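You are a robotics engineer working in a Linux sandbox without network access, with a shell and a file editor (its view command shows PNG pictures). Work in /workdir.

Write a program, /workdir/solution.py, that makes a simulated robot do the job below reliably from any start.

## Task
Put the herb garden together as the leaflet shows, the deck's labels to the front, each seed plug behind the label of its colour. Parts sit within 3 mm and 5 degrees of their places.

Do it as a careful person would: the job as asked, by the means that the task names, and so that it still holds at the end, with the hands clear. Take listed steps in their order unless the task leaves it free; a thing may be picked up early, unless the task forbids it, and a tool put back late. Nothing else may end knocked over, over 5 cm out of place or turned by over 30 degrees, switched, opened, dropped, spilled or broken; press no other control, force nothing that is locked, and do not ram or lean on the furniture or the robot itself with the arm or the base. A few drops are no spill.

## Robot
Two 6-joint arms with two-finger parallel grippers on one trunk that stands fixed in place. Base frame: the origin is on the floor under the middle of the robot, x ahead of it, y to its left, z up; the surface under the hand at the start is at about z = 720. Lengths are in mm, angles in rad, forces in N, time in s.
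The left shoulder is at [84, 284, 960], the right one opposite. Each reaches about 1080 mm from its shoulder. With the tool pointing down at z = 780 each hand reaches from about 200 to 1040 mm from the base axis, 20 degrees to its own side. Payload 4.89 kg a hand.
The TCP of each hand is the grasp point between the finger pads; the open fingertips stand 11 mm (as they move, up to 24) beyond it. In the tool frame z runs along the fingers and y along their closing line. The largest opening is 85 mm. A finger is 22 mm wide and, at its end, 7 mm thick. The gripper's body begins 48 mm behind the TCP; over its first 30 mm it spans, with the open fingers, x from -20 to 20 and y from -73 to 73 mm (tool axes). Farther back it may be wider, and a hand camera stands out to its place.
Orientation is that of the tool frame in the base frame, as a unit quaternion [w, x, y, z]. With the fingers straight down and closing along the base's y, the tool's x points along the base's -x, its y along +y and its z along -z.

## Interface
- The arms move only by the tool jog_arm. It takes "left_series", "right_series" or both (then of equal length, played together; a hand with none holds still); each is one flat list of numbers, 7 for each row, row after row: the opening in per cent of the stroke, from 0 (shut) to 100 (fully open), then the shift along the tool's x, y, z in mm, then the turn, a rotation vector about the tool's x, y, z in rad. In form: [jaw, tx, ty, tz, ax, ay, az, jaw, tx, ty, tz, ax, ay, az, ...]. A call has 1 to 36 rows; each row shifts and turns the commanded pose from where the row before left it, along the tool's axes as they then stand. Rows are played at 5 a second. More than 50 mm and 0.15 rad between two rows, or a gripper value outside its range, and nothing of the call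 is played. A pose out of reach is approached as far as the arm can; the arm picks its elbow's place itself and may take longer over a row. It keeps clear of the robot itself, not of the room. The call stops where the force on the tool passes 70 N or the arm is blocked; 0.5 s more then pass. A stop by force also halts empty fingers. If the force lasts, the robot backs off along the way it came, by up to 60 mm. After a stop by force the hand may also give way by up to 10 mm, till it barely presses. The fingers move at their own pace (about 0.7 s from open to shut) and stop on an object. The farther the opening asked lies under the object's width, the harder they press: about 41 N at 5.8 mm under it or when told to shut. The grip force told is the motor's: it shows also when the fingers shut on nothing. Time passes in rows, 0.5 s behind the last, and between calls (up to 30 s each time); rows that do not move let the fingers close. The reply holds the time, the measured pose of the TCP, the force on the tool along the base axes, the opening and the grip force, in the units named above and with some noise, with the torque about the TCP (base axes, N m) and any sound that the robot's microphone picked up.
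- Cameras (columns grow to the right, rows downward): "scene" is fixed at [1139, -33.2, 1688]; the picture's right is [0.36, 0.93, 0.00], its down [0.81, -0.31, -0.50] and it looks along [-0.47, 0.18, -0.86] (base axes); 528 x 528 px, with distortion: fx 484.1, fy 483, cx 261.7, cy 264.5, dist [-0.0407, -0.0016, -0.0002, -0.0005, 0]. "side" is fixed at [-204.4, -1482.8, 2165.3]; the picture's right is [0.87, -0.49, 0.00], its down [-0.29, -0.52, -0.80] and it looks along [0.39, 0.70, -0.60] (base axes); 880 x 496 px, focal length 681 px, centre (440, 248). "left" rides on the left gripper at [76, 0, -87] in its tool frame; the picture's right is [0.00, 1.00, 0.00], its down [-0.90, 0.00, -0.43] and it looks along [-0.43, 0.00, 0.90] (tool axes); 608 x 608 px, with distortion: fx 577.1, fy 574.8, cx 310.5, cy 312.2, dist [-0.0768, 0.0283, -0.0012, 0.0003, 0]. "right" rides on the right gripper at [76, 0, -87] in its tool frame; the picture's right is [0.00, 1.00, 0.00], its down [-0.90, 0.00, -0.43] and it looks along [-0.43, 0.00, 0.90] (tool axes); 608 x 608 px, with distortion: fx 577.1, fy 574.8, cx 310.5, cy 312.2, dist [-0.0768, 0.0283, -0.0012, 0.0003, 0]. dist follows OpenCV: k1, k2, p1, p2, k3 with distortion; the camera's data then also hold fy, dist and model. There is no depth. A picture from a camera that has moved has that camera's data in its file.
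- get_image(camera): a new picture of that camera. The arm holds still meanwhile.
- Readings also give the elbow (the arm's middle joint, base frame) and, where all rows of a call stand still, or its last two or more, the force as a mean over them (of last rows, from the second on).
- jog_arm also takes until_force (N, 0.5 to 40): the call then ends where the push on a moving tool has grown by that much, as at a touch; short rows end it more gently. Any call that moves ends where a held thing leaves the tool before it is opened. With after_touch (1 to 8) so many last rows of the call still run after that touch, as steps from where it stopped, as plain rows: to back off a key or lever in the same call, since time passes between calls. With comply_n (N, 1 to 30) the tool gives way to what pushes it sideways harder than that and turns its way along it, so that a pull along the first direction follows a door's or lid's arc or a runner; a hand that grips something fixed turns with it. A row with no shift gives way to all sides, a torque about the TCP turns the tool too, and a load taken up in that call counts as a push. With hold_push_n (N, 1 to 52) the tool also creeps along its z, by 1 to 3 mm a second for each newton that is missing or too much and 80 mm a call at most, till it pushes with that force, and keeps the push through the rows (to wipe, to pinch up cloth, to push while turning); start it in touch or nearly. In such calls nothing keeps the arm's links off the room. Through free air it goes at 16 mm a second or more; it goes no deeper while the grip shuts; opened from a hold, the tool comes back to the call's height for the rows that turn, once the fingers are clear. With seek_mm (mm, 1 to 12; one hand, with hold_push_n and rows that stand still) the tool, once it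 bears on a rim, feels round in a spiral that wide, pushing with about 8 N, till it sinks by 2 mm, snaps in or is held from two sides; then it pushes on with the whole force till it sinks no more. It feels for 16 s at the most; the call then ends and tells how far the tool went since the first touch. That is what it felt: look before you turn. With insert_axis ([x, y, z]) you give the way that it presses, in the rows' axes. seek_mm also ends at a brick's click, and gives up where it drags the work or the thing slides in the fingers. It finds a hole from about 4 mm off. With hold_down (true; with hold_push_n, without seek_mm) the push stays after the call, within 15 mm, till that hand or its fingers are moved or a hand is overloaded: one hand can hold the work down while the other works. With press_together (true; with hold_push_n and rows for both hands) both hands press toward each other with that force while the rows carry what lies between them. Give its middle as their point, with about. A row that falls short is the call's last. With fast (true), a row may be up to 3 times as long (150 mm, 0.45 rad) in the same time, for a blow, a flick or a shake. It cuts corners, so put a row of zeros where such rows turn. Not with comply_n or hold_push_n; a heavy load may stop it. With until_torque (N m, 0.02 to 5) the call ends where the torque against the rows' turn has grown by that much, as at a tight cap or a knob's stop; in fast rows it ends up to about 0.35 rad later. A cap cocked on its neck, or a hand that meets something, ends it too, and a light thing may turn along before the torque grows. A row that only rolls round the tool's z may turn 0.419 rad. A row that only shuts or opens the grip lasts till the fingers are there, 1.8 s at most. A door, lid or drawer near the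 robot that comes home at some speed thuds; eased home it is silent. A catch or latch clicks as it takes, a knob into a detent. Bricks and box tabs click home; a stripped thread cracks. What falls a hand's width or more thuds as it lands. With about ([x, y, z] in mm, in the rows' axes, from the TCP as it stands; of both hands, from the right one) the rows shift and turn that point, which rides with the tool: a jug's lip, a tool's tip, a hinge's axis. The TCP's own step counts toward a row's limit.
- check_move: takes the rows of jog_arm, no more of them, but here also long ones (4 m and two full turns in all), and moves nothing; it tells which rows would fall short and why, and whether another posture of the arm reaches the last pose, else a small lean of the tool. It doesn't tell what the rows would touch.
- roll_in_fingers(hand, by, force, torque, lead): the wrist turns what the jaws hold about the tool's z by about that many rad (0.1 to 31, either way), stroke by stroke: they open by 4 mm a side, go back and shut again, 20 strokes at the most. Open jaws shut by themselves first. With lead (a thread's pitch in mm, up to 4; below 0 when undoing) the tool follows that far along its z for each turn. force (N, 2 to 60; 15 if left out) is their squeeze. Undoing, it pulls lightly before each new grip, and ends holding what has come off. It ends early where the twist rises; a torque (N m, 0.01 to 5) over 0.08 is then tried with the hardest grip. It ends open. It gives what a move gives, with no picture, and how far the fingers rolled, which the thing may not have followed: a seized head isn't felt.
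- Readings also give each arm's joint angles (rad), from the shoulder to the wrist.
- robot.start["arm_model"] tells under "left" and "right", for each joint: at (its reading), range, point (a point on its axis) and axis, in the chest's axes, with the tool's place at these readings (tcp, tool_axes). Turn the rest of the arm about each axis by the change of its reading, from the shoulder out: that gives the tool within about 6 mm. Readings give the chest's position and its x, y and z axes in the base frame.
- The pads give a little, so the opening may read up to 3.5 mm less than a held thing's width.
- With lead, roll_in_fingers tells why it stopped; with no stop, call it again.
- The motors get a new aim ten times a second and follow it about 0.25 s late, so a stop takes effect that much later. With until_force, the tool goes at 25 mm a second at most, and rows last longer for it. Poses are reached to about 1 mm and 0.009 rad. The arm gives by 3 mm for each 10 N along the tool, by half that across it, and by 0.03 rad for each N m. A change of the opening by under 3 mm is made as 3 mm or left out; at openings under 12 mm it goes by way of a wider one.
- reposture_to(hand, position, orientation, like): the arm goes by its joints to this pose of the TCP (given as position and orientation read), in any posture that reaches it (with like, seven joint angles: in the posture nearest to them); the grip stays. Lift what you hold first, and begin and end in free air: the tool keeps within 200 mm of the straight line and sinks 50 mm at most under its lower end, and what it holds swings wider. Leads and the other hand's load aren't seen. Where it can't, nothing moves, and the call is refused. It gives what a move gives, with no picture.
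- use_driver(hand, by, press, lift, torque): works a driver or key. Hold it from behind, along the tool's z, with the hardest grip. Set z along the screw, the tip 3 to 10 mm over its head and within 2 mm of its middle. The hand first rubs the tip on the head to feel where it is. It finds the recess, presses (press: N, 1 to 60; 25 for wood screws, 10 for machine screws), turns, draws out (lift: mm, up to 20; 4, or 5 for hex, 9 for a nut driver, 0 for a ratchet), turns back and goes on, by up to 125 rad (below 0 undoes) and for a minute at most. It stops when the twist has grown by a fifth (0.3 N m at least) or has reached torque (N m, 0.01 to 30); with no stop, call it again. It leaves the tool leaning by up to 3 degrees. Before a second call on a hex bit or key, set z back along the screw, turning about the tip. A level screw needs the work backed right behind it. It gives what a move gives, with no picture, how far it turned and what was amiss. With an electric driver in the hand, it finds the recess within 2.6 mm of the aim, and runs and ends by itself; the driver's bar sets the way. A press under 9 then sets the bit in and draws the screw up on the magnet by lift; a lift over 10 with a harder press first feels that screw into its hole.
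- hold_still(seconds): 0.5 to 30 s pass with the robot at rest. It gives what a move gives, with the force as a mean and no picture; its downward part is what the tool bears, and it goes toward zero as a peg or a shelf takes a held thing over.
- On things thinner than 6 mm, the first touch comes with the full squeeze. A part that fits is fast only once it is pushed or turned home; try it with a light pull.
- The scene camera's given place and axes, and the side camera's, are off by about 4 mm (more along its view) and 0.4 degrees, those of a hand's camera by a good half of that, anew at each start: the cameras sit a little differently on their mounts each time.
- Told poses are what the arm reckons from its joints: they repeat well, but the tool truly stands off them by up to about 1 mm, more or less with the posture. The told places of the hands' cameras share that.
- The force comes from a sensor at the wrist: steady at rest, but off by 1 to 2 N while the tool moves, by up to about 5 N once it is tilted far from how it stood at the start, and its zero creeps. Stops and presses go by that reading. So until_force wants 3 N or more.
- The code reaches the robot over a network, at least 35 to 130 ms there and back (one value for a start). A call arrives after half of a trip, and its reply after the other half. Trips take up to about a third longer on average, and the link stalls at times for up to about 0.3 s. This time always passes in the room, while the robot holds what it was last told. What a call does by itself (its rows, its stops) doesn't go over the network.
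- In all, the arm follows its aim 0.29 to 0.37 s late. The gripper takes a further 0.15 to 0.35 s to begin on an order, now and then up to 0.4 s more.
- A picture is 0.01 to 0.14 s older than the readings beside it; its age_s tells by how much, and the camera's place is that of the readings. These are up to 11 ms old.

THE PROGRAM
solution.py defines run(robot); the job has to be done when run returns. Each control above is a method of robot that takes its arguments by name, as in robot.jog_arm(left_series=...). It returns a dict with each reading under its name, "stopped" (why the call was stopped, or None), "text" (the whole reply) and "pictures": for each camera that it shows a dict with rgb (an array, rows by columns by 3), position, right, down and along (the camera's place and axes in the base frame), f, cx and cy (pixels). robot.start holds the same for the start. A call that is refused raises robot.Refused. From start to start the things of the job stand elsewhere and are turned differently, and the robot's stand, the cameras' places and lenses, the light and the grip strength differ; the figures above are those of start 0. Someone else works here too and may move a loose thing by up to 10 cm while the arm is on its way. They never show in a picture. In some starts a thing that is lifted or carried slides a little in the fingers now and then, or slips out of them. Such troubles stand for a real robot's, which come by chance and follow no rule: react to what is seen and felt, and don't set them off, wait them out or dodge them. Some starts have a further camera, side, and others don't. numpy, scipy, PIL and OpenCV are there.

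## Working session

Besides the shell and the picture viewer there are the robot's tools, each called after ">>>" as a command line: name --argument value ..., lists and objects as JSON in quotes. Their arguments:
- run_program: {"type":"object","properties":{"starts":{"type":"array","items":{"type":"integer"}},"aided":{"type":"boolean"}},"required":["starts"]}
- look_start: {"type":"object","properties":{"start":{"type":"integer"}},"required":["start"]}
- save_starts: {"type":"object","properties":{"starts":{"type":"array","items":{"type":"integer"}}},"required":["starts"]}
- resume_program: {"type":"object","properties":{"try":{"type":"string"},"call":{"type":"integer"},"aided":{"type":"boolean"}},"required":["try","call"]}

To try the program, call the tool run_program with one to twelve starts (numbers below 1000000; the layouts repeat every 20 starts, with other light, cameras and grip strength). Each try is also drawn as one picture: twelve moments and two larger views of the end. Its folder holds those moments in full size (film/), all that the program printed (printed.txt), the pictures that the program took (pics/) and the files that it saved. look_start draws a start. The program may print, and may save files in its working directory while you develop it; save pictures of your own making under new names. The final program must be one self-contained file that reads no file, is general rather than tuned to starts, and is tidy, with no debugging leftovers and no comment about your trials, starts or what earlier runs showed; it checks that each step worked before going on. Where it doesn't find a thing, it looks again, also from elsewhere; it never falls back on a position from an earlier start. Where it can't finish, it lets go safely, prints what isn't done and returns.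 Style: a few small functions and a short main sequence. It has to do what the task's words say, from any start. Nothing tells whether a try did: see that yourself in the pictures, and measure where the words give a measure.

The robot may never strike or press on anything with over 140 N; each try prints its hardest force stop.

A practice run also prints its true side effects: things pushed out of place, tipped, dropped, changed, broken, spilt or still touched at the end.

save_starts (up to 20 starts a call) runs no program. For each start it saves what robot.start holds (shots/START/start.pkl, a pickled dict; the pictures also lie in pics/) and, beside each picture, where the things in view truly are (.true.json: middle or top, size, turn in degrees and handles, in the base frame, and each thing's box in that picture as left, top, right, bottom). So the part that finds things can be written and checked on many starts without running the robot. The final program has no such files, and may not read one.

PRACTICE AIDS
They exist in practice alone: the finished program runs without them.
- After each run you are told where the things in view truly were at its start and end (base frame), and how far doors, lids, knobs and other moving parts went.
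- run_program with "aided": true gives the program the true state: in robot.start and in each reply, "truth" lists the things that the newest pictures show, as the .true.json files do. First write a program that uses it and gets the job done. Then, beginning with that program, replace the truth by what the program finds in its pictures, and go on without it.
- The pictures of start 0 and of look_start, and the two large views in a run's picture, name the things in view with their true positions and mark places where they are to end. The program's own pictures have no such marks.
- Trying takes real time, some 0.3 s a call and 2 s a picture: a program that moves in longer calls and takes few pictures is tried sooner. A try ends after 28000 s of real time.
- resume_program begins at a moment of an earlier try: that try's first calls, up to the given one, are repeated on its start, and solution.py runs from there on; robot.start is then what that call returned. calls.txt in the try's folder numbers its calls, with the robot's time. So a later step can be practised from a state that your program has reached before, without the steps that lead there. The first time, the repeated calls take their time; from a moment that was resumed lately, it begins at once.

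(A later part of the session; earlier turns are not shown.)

View /workdir/v/sc2.png

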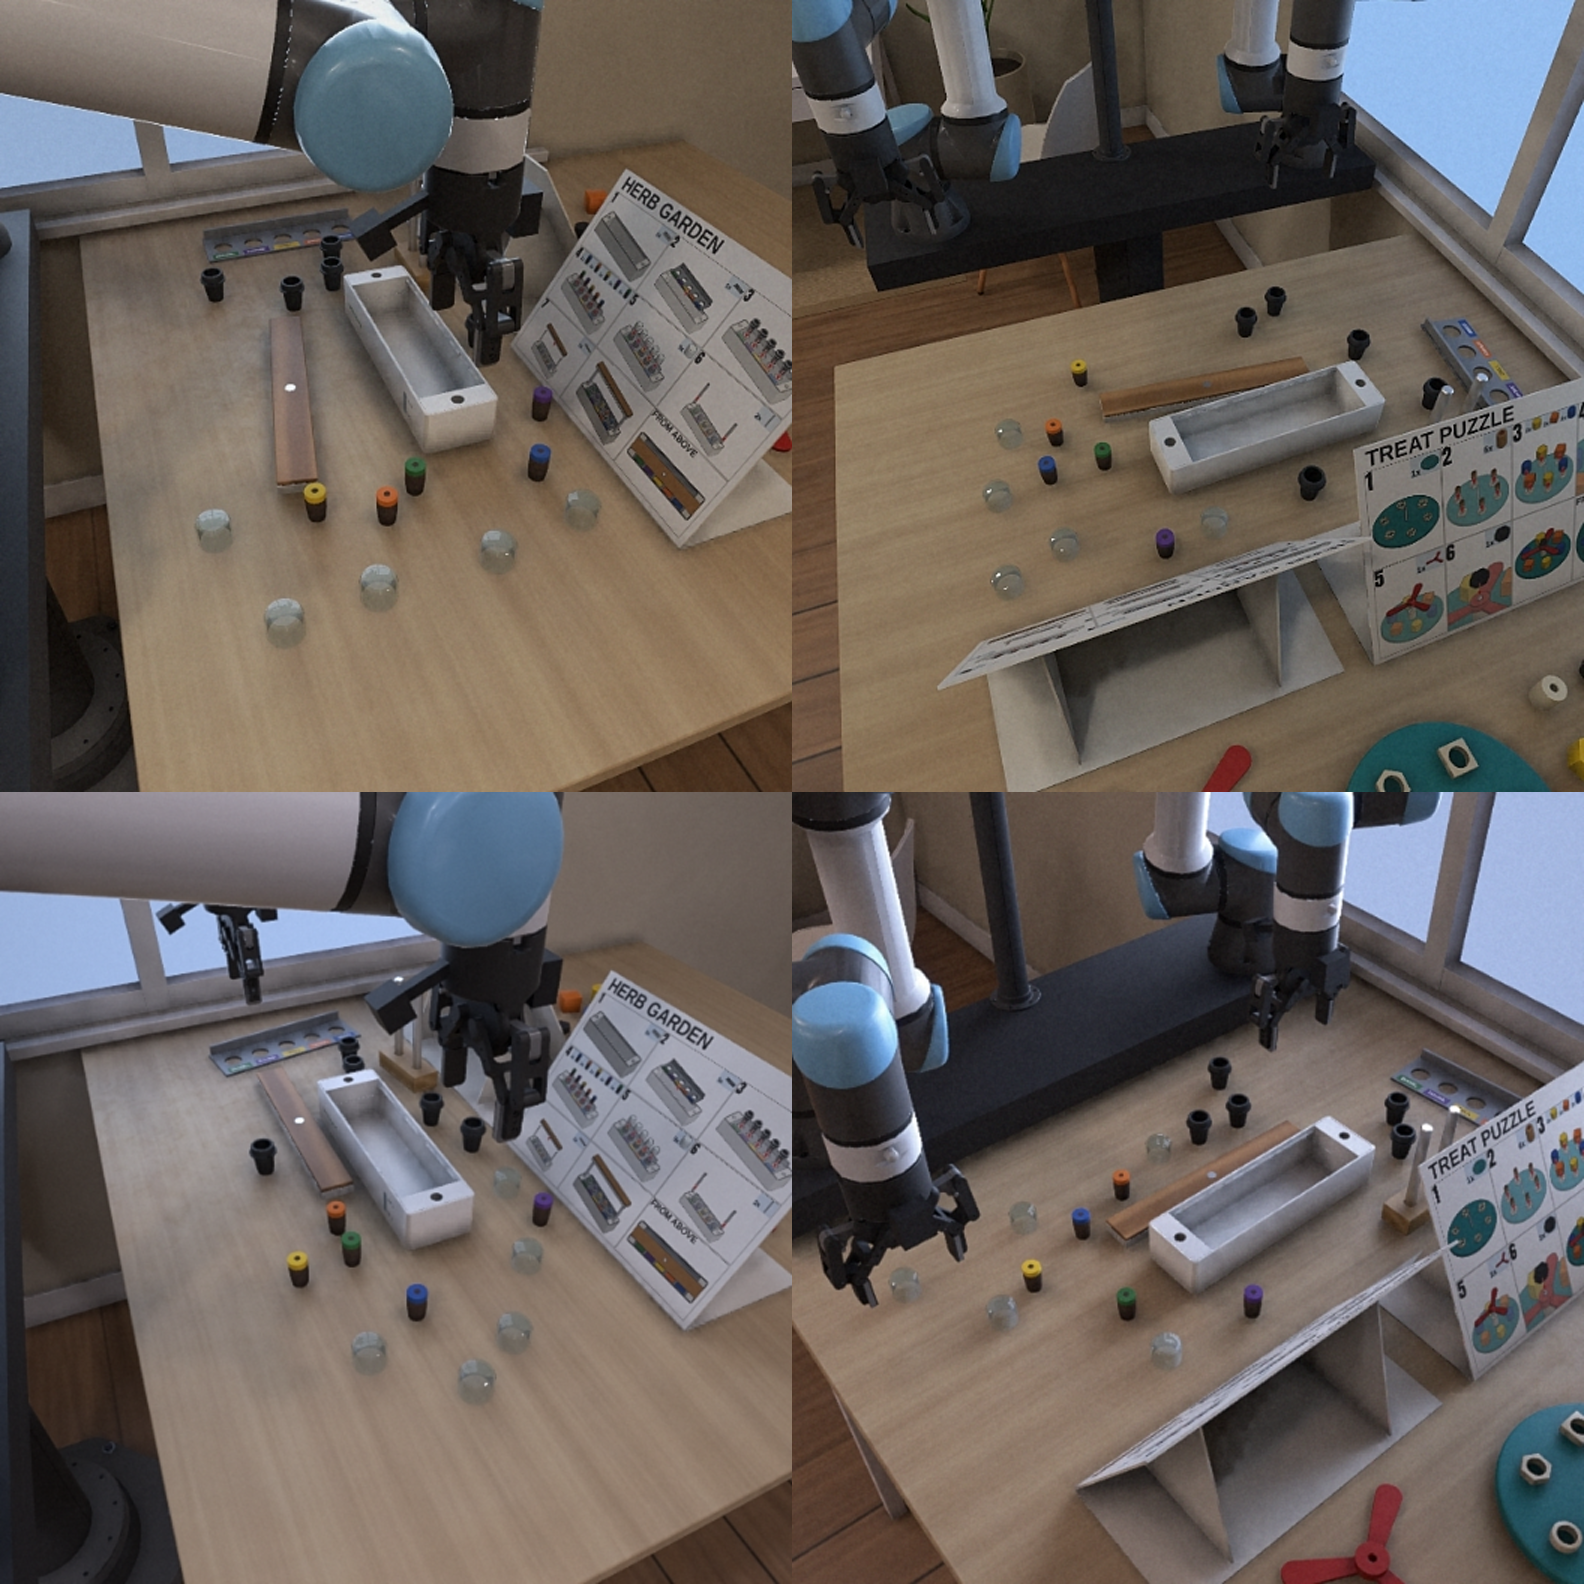

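View /workdir/v/sc3.png

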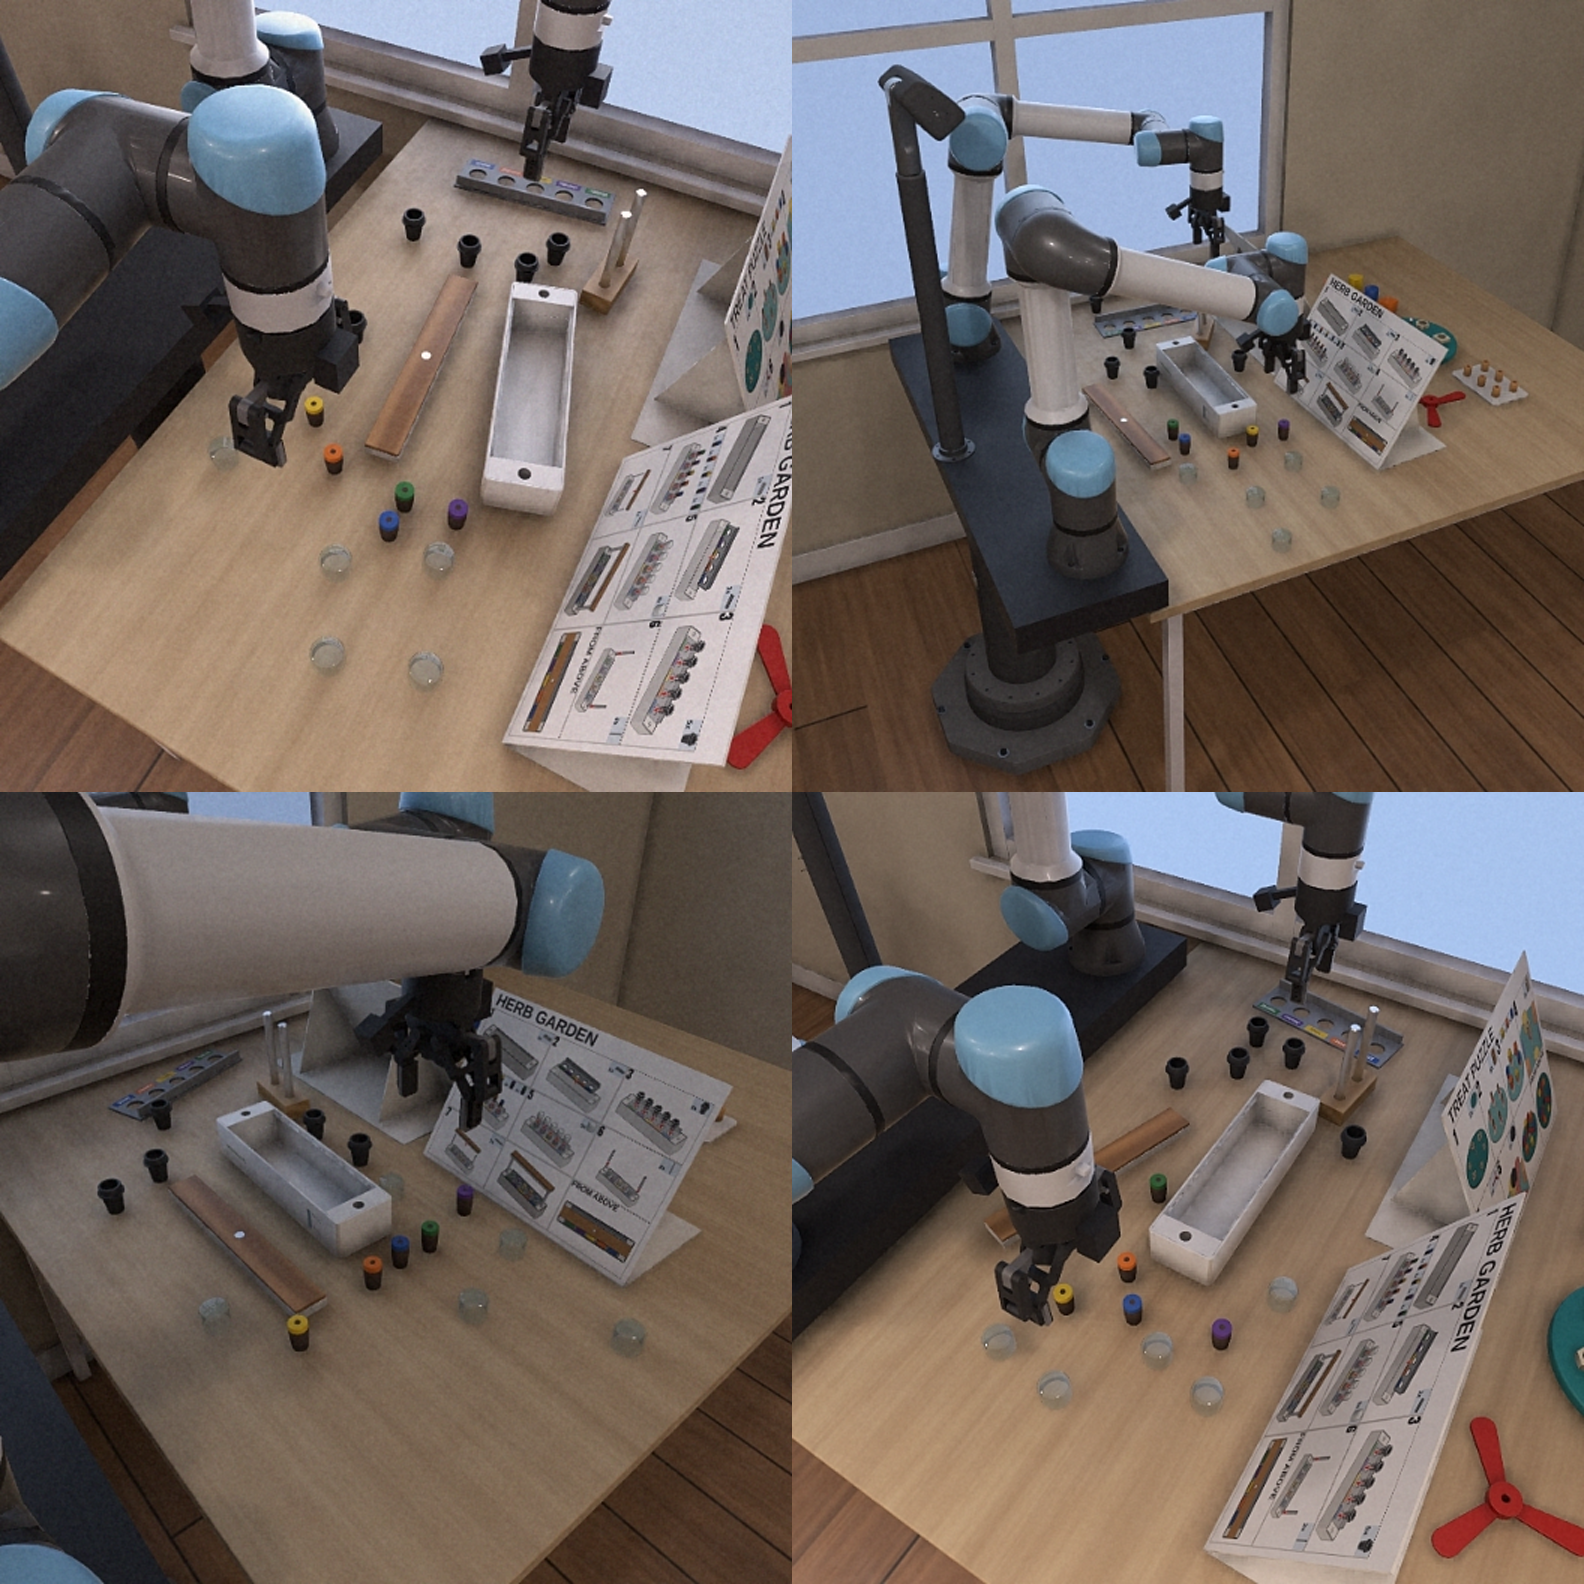

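View /workdir/v/sc4.png

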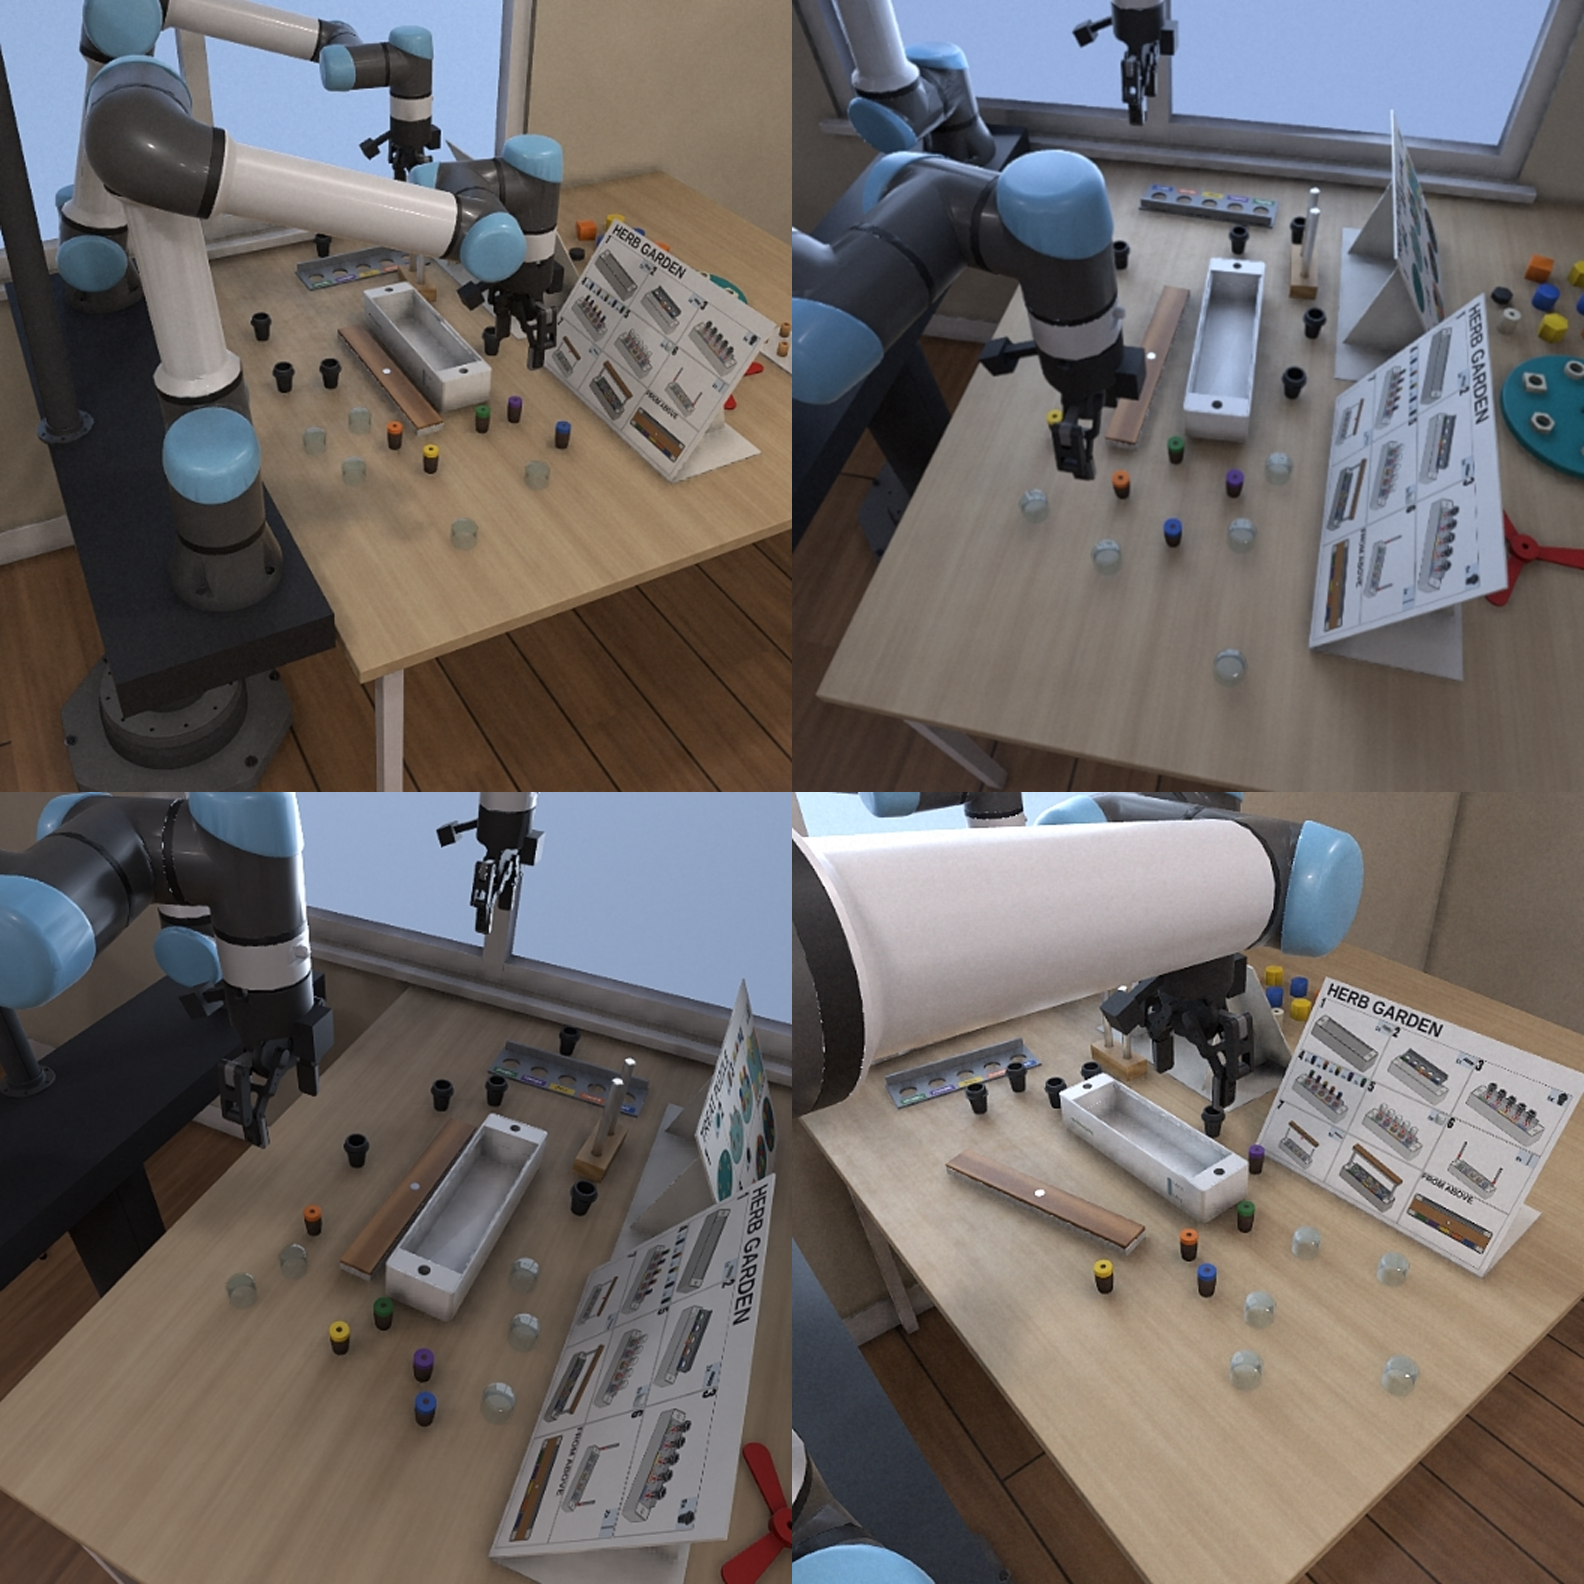

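```bash
cd /workdir; cat > lib0.py <<'EOF'
import numpy as np, cv2, pickle
from scipy.spatial.transform import Rotation as Rot
DOWN = np.diag([-1.0, 1.0, -1.0])
def rz(a): return Rot.from_euler('z', a).as_matrix()
def ry(a): return Rot.from_euler('y', a).as_matrix()
def tool(yaw=0.0, pitch=0.0):
    return rz(np.radians(yaw)) @ ry(-np.radians(pitch)) @ DOWN
class Hand:
    def __init__(s, robot, side):
        s.robot, s.side = robot, side
        s.read(robot.start); s.jaw = min(100, s.width/0.85)
        s.p, s.R = s.pos.copy(), s.rot.copy()
    def read(s, r):
        s.last = r
        s.pos = np.array(r[s.side+'_position'], float)
        w,x,y,z = r[s.side+'_orientation']
        s.rot = Rot.from_quat([x,y,z,w]).as_matrix()
        s.width = r[s.side+'_width']; s.force = np.array(r[s.side+'_wrist_force'])
    def rows(s, pts, step=40, astep=0.14):
        out=[]; p,R=s.pos.copy(),s.rot.copy()
        for q,Q,j in pts:
            q = p if q is None else np.array(q,float); Q = R if Q is None else Q
            if j is not None: s.jaw=j/0.85
            rv = Rot.from_matrix(R.T@Q).as_rotvec()
            n = int(max(1,np.ceil(np.linalg.norm(q-p)/step),np.ceil(np.linalg.norm(rv)/astep)))
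            d=(q-p)/n; dR=Rot.from_rotvec(rv/n).as_matrix()
            for i in range(n):
                out.append([min(100,s.jaw),*(R.T@d),*(rv/n)]); R=R@dR
            p=q
        return out
    def go(s, *pts, step=40, verbose=False, **kw):
        rows=s.rows(pts,step)
        for i in range(0,len(rows),36):
            r=s.robot.jog_arm(**{s.side+'_series':[float(v) for row in rows[i:i+36] for v in row]},**kw)
            s.read(r)
            if r['stopped']: break
        print(s.side,'t',r['clock'],'want',pts[-1][0],'at',s.pos,'w',s.width,'F',s.force,'T',r[s.side+'_torque'],r['stopped'])
        if verbose: print(r['text'], list(r), list(r['pictures']))
        return r
    def cam_to(s, target, dist, yaw=0, pitch=0):
        R=tool(yaw,pitch)
        c=np.array(target)-dist*(R@np.array([-0.428,0,0.904]))
        return c-R@np.array([76,0,-87.]),R,None
    def look(s):
        r=s.robot.get_image(camera=s.side); return r
EOF
cat lib0.py > solution.py; cat >> solution.py <<'EOF'
def run(robot):
    L,Rr=Hand(robot,'left'),Hand(robot,'right')
    print(robot.start.get('truth'))
    Rr.go(Rr.cam_to([980,-60,860],480,0,35),verbose=True)
    r=Rr.look(); print(r['text']); print(r.get('truth'))
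    for y in (80,-60,-200):
        for x,z in ((1000,905),(950,815),(915,750)):
            Rr.go(Rr.cam_to([x,y,z],230,0,35 if z>800 else 15)); Rr.look()
    Rr.go(([600,-200,1000],tool(),None))
    Rr.go(Rr.cam_to([630,100,750],300,0,30)); Rr.look()
    Rr.go(Rr.cam_to([630,180,750],400,0,25)); Rr.look()
    Rr.go(Rr.cam_to([677,182,790],380,0,-25.3)); Rr.look()
    Rr.go(Rr.cam_to([677,50,790],200,0,-25.3)); Rr.look()
    Rr.go(Rr.cam_to([677,50,790],200,0,10)); Rr.look()
    Rr.go(Rr.cam_to([683,-200,740],200,0,25)); Rr.look()
    Rr.go(Rr.cam_to([558,-111,740],200,0,35)); Rr.look()
    Rr.go(([500,-300,1000],tool(),None))
    L.go(L.cam_to([431,213,745],200,-60,35)); L.look()
    L.go(([600,450,1050],tool(),None))
    L.go(L.cam_to([700,560,725],380,0,-25.3)); L.look()
    L.go(([600,450,1050],tool(),None))
    L.go(L.cam_to([840,470,800],350,0,30)); r=L.look(); print(r.get('truth'))
    L.go(([600,450,1050],tool(),None))
EOF
```

```text
(no output)
```

>>> run_program --starts '[0]' --aided true

```text
start 0: the program ran to its end; ended at 48 s after 45 calls; force stops 0; side effects: none; picture: runs/002_start0/film.png
truly, at the start (base frame, mm): herb garden tank middle [677.0, 182.0, 755.0], turned -92.0 degrees; planting deck middle [700.0, 589.0, 733.0], turned 0.0 degrees; net pot middle [786.0, 108.0, 745.0], turned -152.0 degrees; green seed plug middle [676.0, -46.0, 742.0], turned -15.0 degrees; grow dome middle [489.0, -106.0, 736.0], turned 158.0 degrees; net pot middle [431.0, 213.0, 745.0], turned -80.0 degrees; purple seed plug middle [839.0, -57.0, 742.0], turned 26.0 degrees; grow dome middle [683.0, -200.0, 736.0], turned -106.0 degrees; net pot middle [828.0, 350.0, 745.0], turned 173.0 degrees; yellow seed plug middle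 [558.0, -111.0, 742.0], turned 51.0 degrees; grow dome middle [596.0, -249.0, 736.0], turned -147.0 degrees; net pot middle [532.0, 701.0, 745.0], turned -141.0 degrees; orange seed plug middle [550.0, -6.0, 742.0], turned -52.0 degrees; grow dome middle [798.0, -178.0, 736.0], turned 93.0 degrees; net pot middle [797.0, 248.0, 745.0], turned -80.0 degrees; blue seed plug middle [791.0, -109.0, 742.0], turned 38.0 degrees
truly, at the end (base frame, mm): herb garden tank middle [677.0, 182.0, 755.0], turned -92.0 degrees; planting deck middle [700.0, 589.0, 733.0], turned 0.0 degrees; net pot middle [786.0, 108.0, 745.0], turned -152.0 degrees; green seed plug middle [676.0, -46.0, 742.0], turned -15.0 degrees; grow dome middle [489.0, -106.0, 736.0], turned 158.0 degrees; net pot middle [431.0, 213.0, 745.0], turned -80.0 degrees; purple seed plug middle [839.0, -57.0, 742.0], turned 26.0 degrees; grow dome middle [683.0, -200.0, 736.0], turned -106.0 degrees; net pot middle [828.0, 350.0, 745.0], turned 173.0 degrees; yellow seed plug middle [558.0, -111.0, 742.0], turned 51.0 degrees; grow dome middle [596.0, -249.0, 736.0], turned -147.0 degrees; net pot middle [532.0, 701.0, 745.0], turned -141.0 degrees; orange seed plug middle [550.0, -6.0, 742.0], turned -52.0 degrees; grow dome middle [798.0, -178.0, 736.0], turned 93.0 degrees; net pot middle [797.0, 248.0, 745.0], turned -80.0 degrees; blue seed plug middle [791.0, -109.0, 742.0], turned 38.0 degrees
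46.7 want [661.3873252  470.         961.76622763] at [661.9 470.2 962.2] w 85.2 F [0.1 0.5 0.4] T [-0.05, 0.03, -0.04] None
[{'name': 'herb garden tank', 'centre': [677.0, 182.0, 755.0], 'size': [360.0, 100.0, 70.0], 'yaw': -92.0, 'tilt': 0, 'foot_top_z': [720.0, 790.0]}, {'name': 'planting deck', 'centre': [700.0, 589.0, 733.0], 'size': [288.0, 91.0, 26.0], 'yaw': 0.0, 'tilt': 0, 'foot_top_z': [720.0, 746.0]}, {'name': 'net pot', 'centre': [786.0, 108.0, 745.0], 'size': [41.0, 41.0, 50.0], 'yaw': -152.0, 'tilt': 0, 'foot_top_z': [720.0, 770.0]}, {'name': 'green seed plug', 'centre': [676.0, -46.0, 742.0], 'size': [25.0, 25.0, 44.0], 'yaw': -15.0, 'tilt': 0, 'foot_top_z': [720.0, 764.0]}, {'name': 'grow dome', 'centre': [489.0, -106.0, 736.0], 'size': [42.0, 42.0, 33.0], 'yaw': 158.0, 'tilt': 0, 'foot_top_z': [720.0, 753.0]}, {'name': 'net pot', 'centre': [431.0, 213.0, 745.0], 'size': [41.0, 41.0, 50.0], 'yaw': -80.0, 'tilt': 0, 'foot_top_z': [720.0, 770.0]}, {'name': 'purple seed plug', 'centre': [839.0, -57.0, 742.0], 'size': [25.0, 25.0, 44.0], 'yaw': 26.0, 'tilt': 0, 'foot_top_z': [720.0, 764.0]}, {'name': 'grow dome', 'centre': [683.0, -200.0, 736.0], 'size': [42.0, 42.0, 33.0], 'yaw': -106.0, 'tilt': 0, 'foot_top_z': [720.0, 753.0]}, {'name': 'net pot', 'centre': [828.0, 350.0, 745.0], 'size': [41.0, 41.0, 50.0], 'yaw': 173.0, 'tilt': 0, 'foot_top_z': [720.0, 770.0]}, {'name': 'yellow seed plug', 'centre': [558.0, -111.0, 742.0], 'size': [25.0, 25.0, 44.0], 'yaw': 51.0, 'tilt': 0, 'foot_top_z': [720.0, 764.0]}, {'name': 'grow dome', 'centre': [596.0, -249.0, 736.0], 'size': [42.0, 42.0, 33.0], 'yaw': -147.0, 'tilt': 0, 'foot_top_z': [720.0, 753.0]}, {'name': 'net pot', 'centre': [532.0, 701.0, 745.0], 'size': [41.0, 41.0, 50.0], 'yaw': -141.0, 'tilt': 0, 'foot_top_z':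 [720.0, 770.0]}, {'name': 'orange seed plug', 'centre': [550.0, -6.0, 742.0], 'size': [25.0, 25.0, 44.0], 'yaw': -52.0, 'tilt': 0, 'foot_top_z': [720.0, 764.0]}, {'name': 'grow dome', 'centre': [798.0, -178.0, 736.0], 'size': [42.0, 42.0, 33.0], 'yaw': 93.0, 'tilt': 0, 'foot_top_z': [720.0, 753.0]}, {'name': 'net pot', 'centre': [797.0, 248.0, 745.0], 'size': [41.0, 41.0, 50.0], 'yaw': -80.0, 'tilt': 0, 'foot_top_z': [720.0, 770.0]}, {'name': 'blue seed plug', 'centre': [791.0, -109.0, 742.0], 'size': [25.0, 25.0, 44.0], 'yaw': 38.0, 'tilt': 0, 'foot_top_z': [720.0, 764.0]}]
left t 48.3 want [600, 450, 1050] at [ 599.8  449.6 1049.7] w 85.2 F [ 0.8  0.4 -0.5] T [-0.04, 0.1, 0.0] None
```

```bash
cd /workdir; ls runs/ runs/002_start0 runs/002_start0/pics | head -80 | tr '\n' ' '; cut -c1-420 runs/002_start0/printed.txt; head -5 runs/002_start0/calls.txt | cut -c1-300
```

```text
runs/: 002_start0  runs/002_start0: calls.txt film film.png pics printed.txt solution.py  runs/002_start0/pics: 000_left.json 000_left.png 000_right.json 000_right.png 000_scene.json 000_scene.png 000_side.json 000_side.png 002_right.json 002_right.png 004_right.json 004_right.png 007_right.json 007_right.png 009_right.json 009_right.png 011_right.json 011_right.png 013_right.json 013_right.png 016_right.json 016_right.png 018_right.json 018_right.png 020_right.json 020_right.png 023_right.json 023_right.png 026_right.json 026_right.png 029_right.json 029_right.png 031_right.json 031_right.png 034_right.json 034_right.png 036_right.json 036_right.png 038_right.json 038_right.png 041_right.json 041_right.png 044_left.json 044_left.png 048_left.json 048_left.png 052_left.json 052_left.png [{'name': 'herb garden tank', 'centre': [677.0, 182.0, 755.0], 'size': [360.0, 100.0, 70.0], 'yaw': -92.0, 'tilt':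 0, 'foot_top_z': [720.0, 790.0]}, {'name': 'planting deck', 'centre': [700.0, 589.0, 733.0], 'size': [288.0, 91.0, 26.0], 'yaw': 0.0, 'tilt': 0, 'foot_top_z': [720.0, 746.0]}, {'name': 'net pot', 'centre': [786.0, 108.0, 745.0], 'size': [41.0, 41.0, 50.0], 'yaw': -152.0, 'tilt': 0, 'foot_top_z': [720.0, 
right t 1.7 want [ 674.98382209  -60.         1069.93649328] at [ 675.3  -60.6 1070.3] w 85.2 F [ 3.1 -0.5 -0.6] T [0.04, 0.35, 0.0] None
clock: 1.7
left_position: [690.4, 396.7, 1023.1]
left_orientation: [0.0, 0.0, 1.0, 0.0]
left_wrist_force: [0.8, -0.1, -0.2]
left_torque: [0.02, 0.12, 0.01]
left_width: 85.2
left_grasp_force: 0.1
left_joint angles: [-0.178, 0.326, 0.0, 1.494, 1.822, 1.571, -0.178]
left_elbow: [195.9, 437.1, 1362.0]
right_position: [675.3, -60.6, 1070.3]
right_orientation: [0.298, 0.001, 0.954, 0.001]
right_wrist_force: [3.1, -0.5, -0.6]
right_torque: [0.04, 0.35, 0.0]
right_width: 85.2
right_grasp_force: 0.1
right_joint angles: [0.419, 0.323, 0.0, 1.635, 2.522, 1.803, 0.353]
right_elbow: [179.9, -359.3, 1363.0]
right joints allow a turn about the tool's z of: [2.618, -3.316]
chest position: [0.1, 0.1, 960.1]
chest axes: [[1.0, 0.0, 0.0], [0.0, 1.0, 0.0], [0.0, 0.0, 1.0]] ['stopped', 'text', 'clock', 'left_position', 'left_orientation', 'left_wrist_force', 'left_torque', 'left_width', 'left_grasp_force', 'left_joint angles', 'left_elbow', 'right_position', 'right_orientation', 'right_wrist_force', 'right_torque', 'right_width', 'right_grasp_force', 'right_joint angles', 'right_elbow', "right joints allow a turn about the 
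taken
[{'name': 'herb garden tank', 'centre': [677.0, 182.0, 755.0], 'size': [360.0, 100.0, 70.0], 'yaw': -92.0, 'tilt': 0, 'foot_top_z': [720.0, 790.0]}, {'name': 'planting deck', 'centre': [700.0, 589.0, 733.0], 'size': [288.0, 91.0, 26.0], 'yaw': 0.0, 'tilt': 0, 'foot_top_z': [720.0, 746.0]}, {'name': 'net pot', 'centre': [786.0, 108.0, 745.0], 'size': [41.0, 41.0, 50.0], 'yaw': -152.0, 'tilt': 0, 'foot_top_z': [720.0, 
right t 4.2 want [912.26136544  80.         991.18080996] at [912.1  80.7 991.9] w 85.2 F [ 2.   0.  -0.2] T [-0.03, 0.26, -0.04] None
right t 5.8 want [862.26136544  80.         901.18080996] at [862.4  80.3 900.3] w 85.2 F [ 2.3 -0.7  0.4] T [0.06, 0.36, 0.03] None
right t 7.3 want [862.02822552  80.         860.99185154] at [862.1  79.3 860.3] w 85.2 F [1.2 0.1 0.1] T [-0.04, 0.19, -0.02] None
right t 9.3 want [912.26136544 -60.         991.18080996] at [912.  -60.  991.7] w 85.2 F [ 2.3  0.7 -0.4] T [-0.1, 0.28, -0.09] None
right t 10.8 want [862.26136544 -60.         901.18080996] at [862.2 -59.8 901.6] w 85.2 F [ 3.5 -0.1  0.4] T [0.0, 0.49, -0.03] None
right t 12.2 want [862.02822552 -60.         860.99185154] at [861.9 -60.4 860.7] w 85.2 F [1.5 1.  0. ] T [-0.14, 0.24, -0.05] None
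right t 14.0 want [ 912.26136544 -200.          991.18080996] at [ 912.5 -200.8  991.1] w 85.2 F [ 2.2 -0.7 -0.2] T [0.05, 0.28, 0.02] None
right t 15.4 want [ 862.26136544 -200.          901.18080996] at [ 861.5 -199.   901.2] w 85.2 F [ 3.3 -0.3  0. ] T [0.01, 0.44, 0.0] None
right t 16.8 want [ 862.02822552 -200.          860.99185154] at [ 861.8 -199.7  860.3] w 85.2 F [ 2.  -0.6 -0.1] T [0.07, 0.3, 0.01] None
right t 19.3 want [600, -200, 1000] at [ 600.5 -199.4  999.7] w 85.2 F [ 0.6 -0.3 -0.2] T [0.05, 0.1, 0.01] None
right t 21.8 want [492.52026884 100.         883.32187938] at [492.9 100.2 884.9] w 85.2 F [2.1 0.7 0.6] T [-0.09, 0.33, -0.08] None
right t 23.4 want [427.668524  180.        958.6388598] at [427.3 180.1 959.5] w 85.2 F [ 2.  -0.1 -0.6] T [0.0, 0.25, -0.03] None
right t 25.7 want [ 708.29612701  182.         1058.94154092] at [ 629.1  180.2 1029.3] w 85.2 F [-0.3  0.1  0.6] T [0.0, -0.06, 0.01] None
right t 27.7 want [708.40697511  50.         878.90557865] at [707.6  49.8 879.2] w 85.2 F [-1.   0.7  0.2] T [-0.08, -0.19, 0.06] None
right t 29.5 want [651.25764651  50.         880.70794473] at [651.6  50.5 880.3] w 85.2 F [ 1.7 -0.6 -0.7] T [0.06, 0.23, 0.0] None
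right t 31.8 want [ 634.65785229 -200.          820.95453511] at [ 633.5 -200.2  822. ] w 85.2 F [ 1.8 -0.1  0.2] T [0.0, 0.29, -0.01] None
right t 33.6 want [ 496.33467065 -111.          811.33012797] at [ 495.7 -111.5  811.6] w 85.2 F [ 2.9  0.1 -0.1] T [-0.02, 0.35, -0.05] None
right t 35.8 want [500, -300, 1000] at [ 500.7 -300.2  999.8] w 85.2 F [-0.2  0.  -0.3] T [-0.01, -0.01, -0.01] None
left t 38.5 want [400.16733532 266.40374175 816.33012797] at [401.7 267.2 818.3] w 85.2 F [-0.2  0.1  0.3] T [0.02, 0.02, -0.06] None
left t 41.2 want [600, 450, 1050] at [ 600.3  449.9 1049.7] w 85.2 F [-0.1  0.2 -0.2] T [-0.02, -0.02, -0.02] None
left t 43.2 want [731.29612701 560.         993.94154092] at [731.1 560.8 994.5] w 85.2 F [-0.7  0.2 -1.5] T [-0.04, 0.01, 0.01] None
left t 45.0 want [600, 450, 1050] at [ 599.3  449.8 1048.7] w 85.2 F [ 0.5  0.4 -0.2] T [-0.03, 0.07, -0.02] None
left t 46.7 want [661.3873252  470.         961.76622763] at [661.9 470.2 962.2] w 85.2 F [0.1 0.5 0.4] T [-0.05, 0.03, -0.04] None
[{'name': 'herb garden tank', 'centre': [677.0, 182.0, 755.0], 'size': [360.0, 100.0, 70.0], 'yaw': -92.0, 'tilt': 0, 'foot_top_z': [720.0, 790.0]}, {'name': 'planting deck', 'centre': [700.0, 589.0, 733.0], 'size': [288.0, 91.0, 26.0], 'yaw': 0.0, 'tilt': 0, 'foot_top_z': [720.0, 746.0]}, {'name': 'net pot', 'centre': [786.0, 108.0, 745.0], 'size': [41.0, 41.0, 50.0], 'yaw': -152.0, 'tilt': 0, 'foot_top_z': [720.0, 
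left t 48.3 want [600, 450, 1050] at [ 599.8  449.6 1049.7] w 85.2 F [ 0.8  0.4 -0.5] T [-0.04, 0.1, 0.0] None
1 1.7 s jog_arm
2 1.8 s get_image
3 4.2 s jog_arm
4 4.3 s get_image
5 5.8 s jog_arm
```

View /workdir/runs/002_start0/film.png

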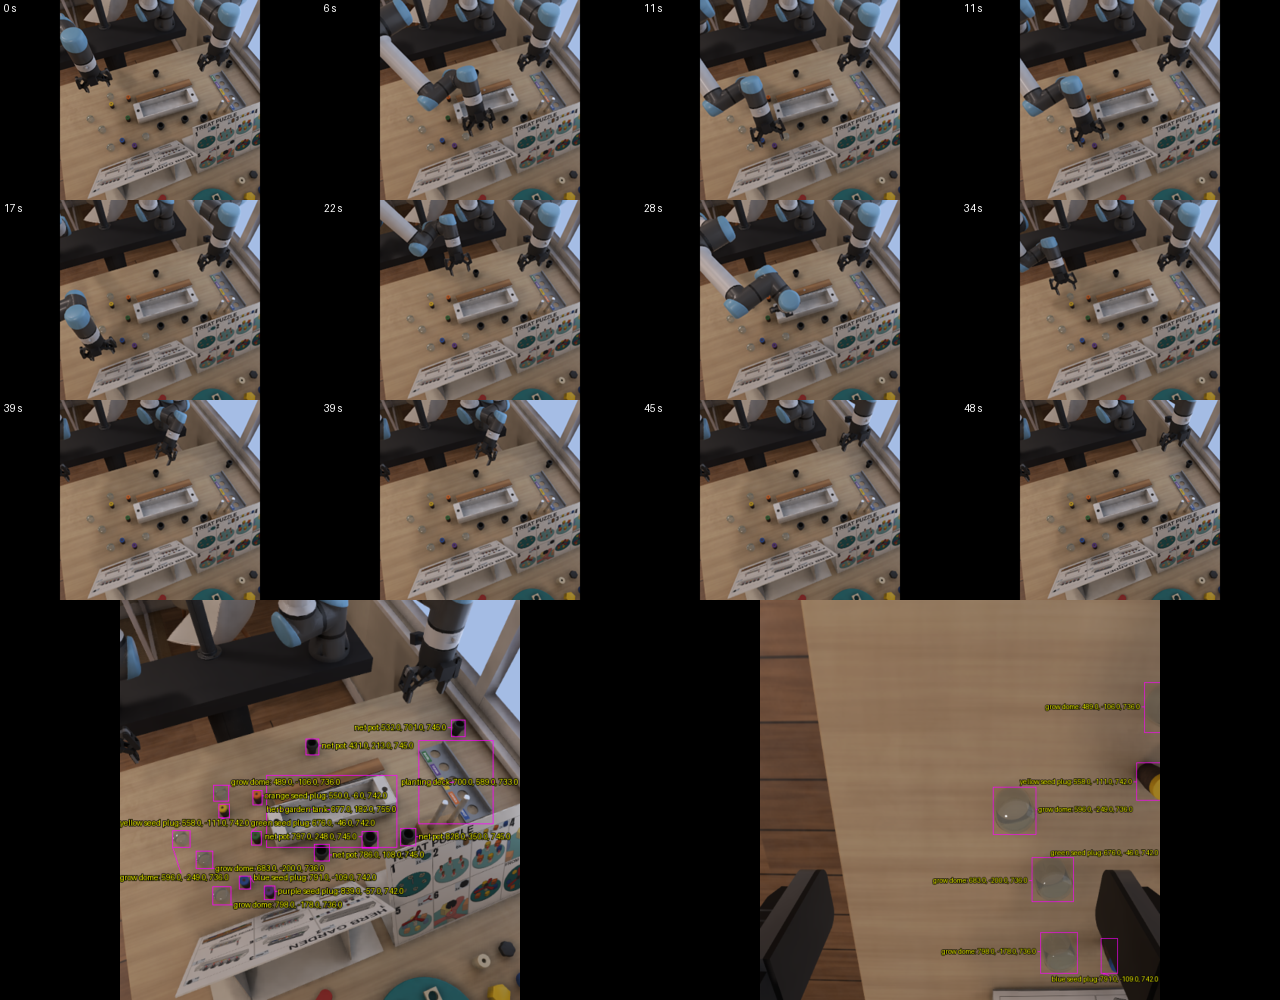

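```bash
cd /workdir; cat > mont.py <<'EOF'
import sys,cv2,numpy as np
def mont(out,files,cols=3,scale=1.0,rot=True):
    ims=[]
    for f in files:
        im=cv2.imread(f) if isinstance(f,str) else f
        if rot: im=im[::-1,::-1].copy()
        im=cv2.resize(im,None,fx=scale,fy=scale,interpolation=cv2.INTER_CUBIC if scale>=1 else cv2.INTER_AREA)
        if isinstance(f,str): cv2.putText(im,f.split('/')[-1][:-4],(3,14),0,0.5,(0,255,255),1)
        ims.append(im)
    h=max(i.shape[0] for i in ims); w=max(i.shape[1] for i in ims)
    ims=[cv2.copyMakeBorder(i,0,h-i.shape[0],0,w-i.shape[1],0) for i in ims]
    while len(ims)%cols: ims.append(ims[0]*0)
    cv2.imwrite(out,np.vstack([np.hstack(ims[i:i+cols]) for i in range(0,len(ims),cols)]))
if __name__=='__main__':
    mont(sys.argv[1],sys.argv[4:],int(sys.argv[2]),float(sys.argv[3]))
EOF
P=runs/002_start0/pics; python3 mont.py v/a.png 1 2 $P/002_right.png; python3 mont.py v/b.png 3 1 $P/{004,011,018,007,013,020,009,016,023}_right.png
```

```text
(no output)
```

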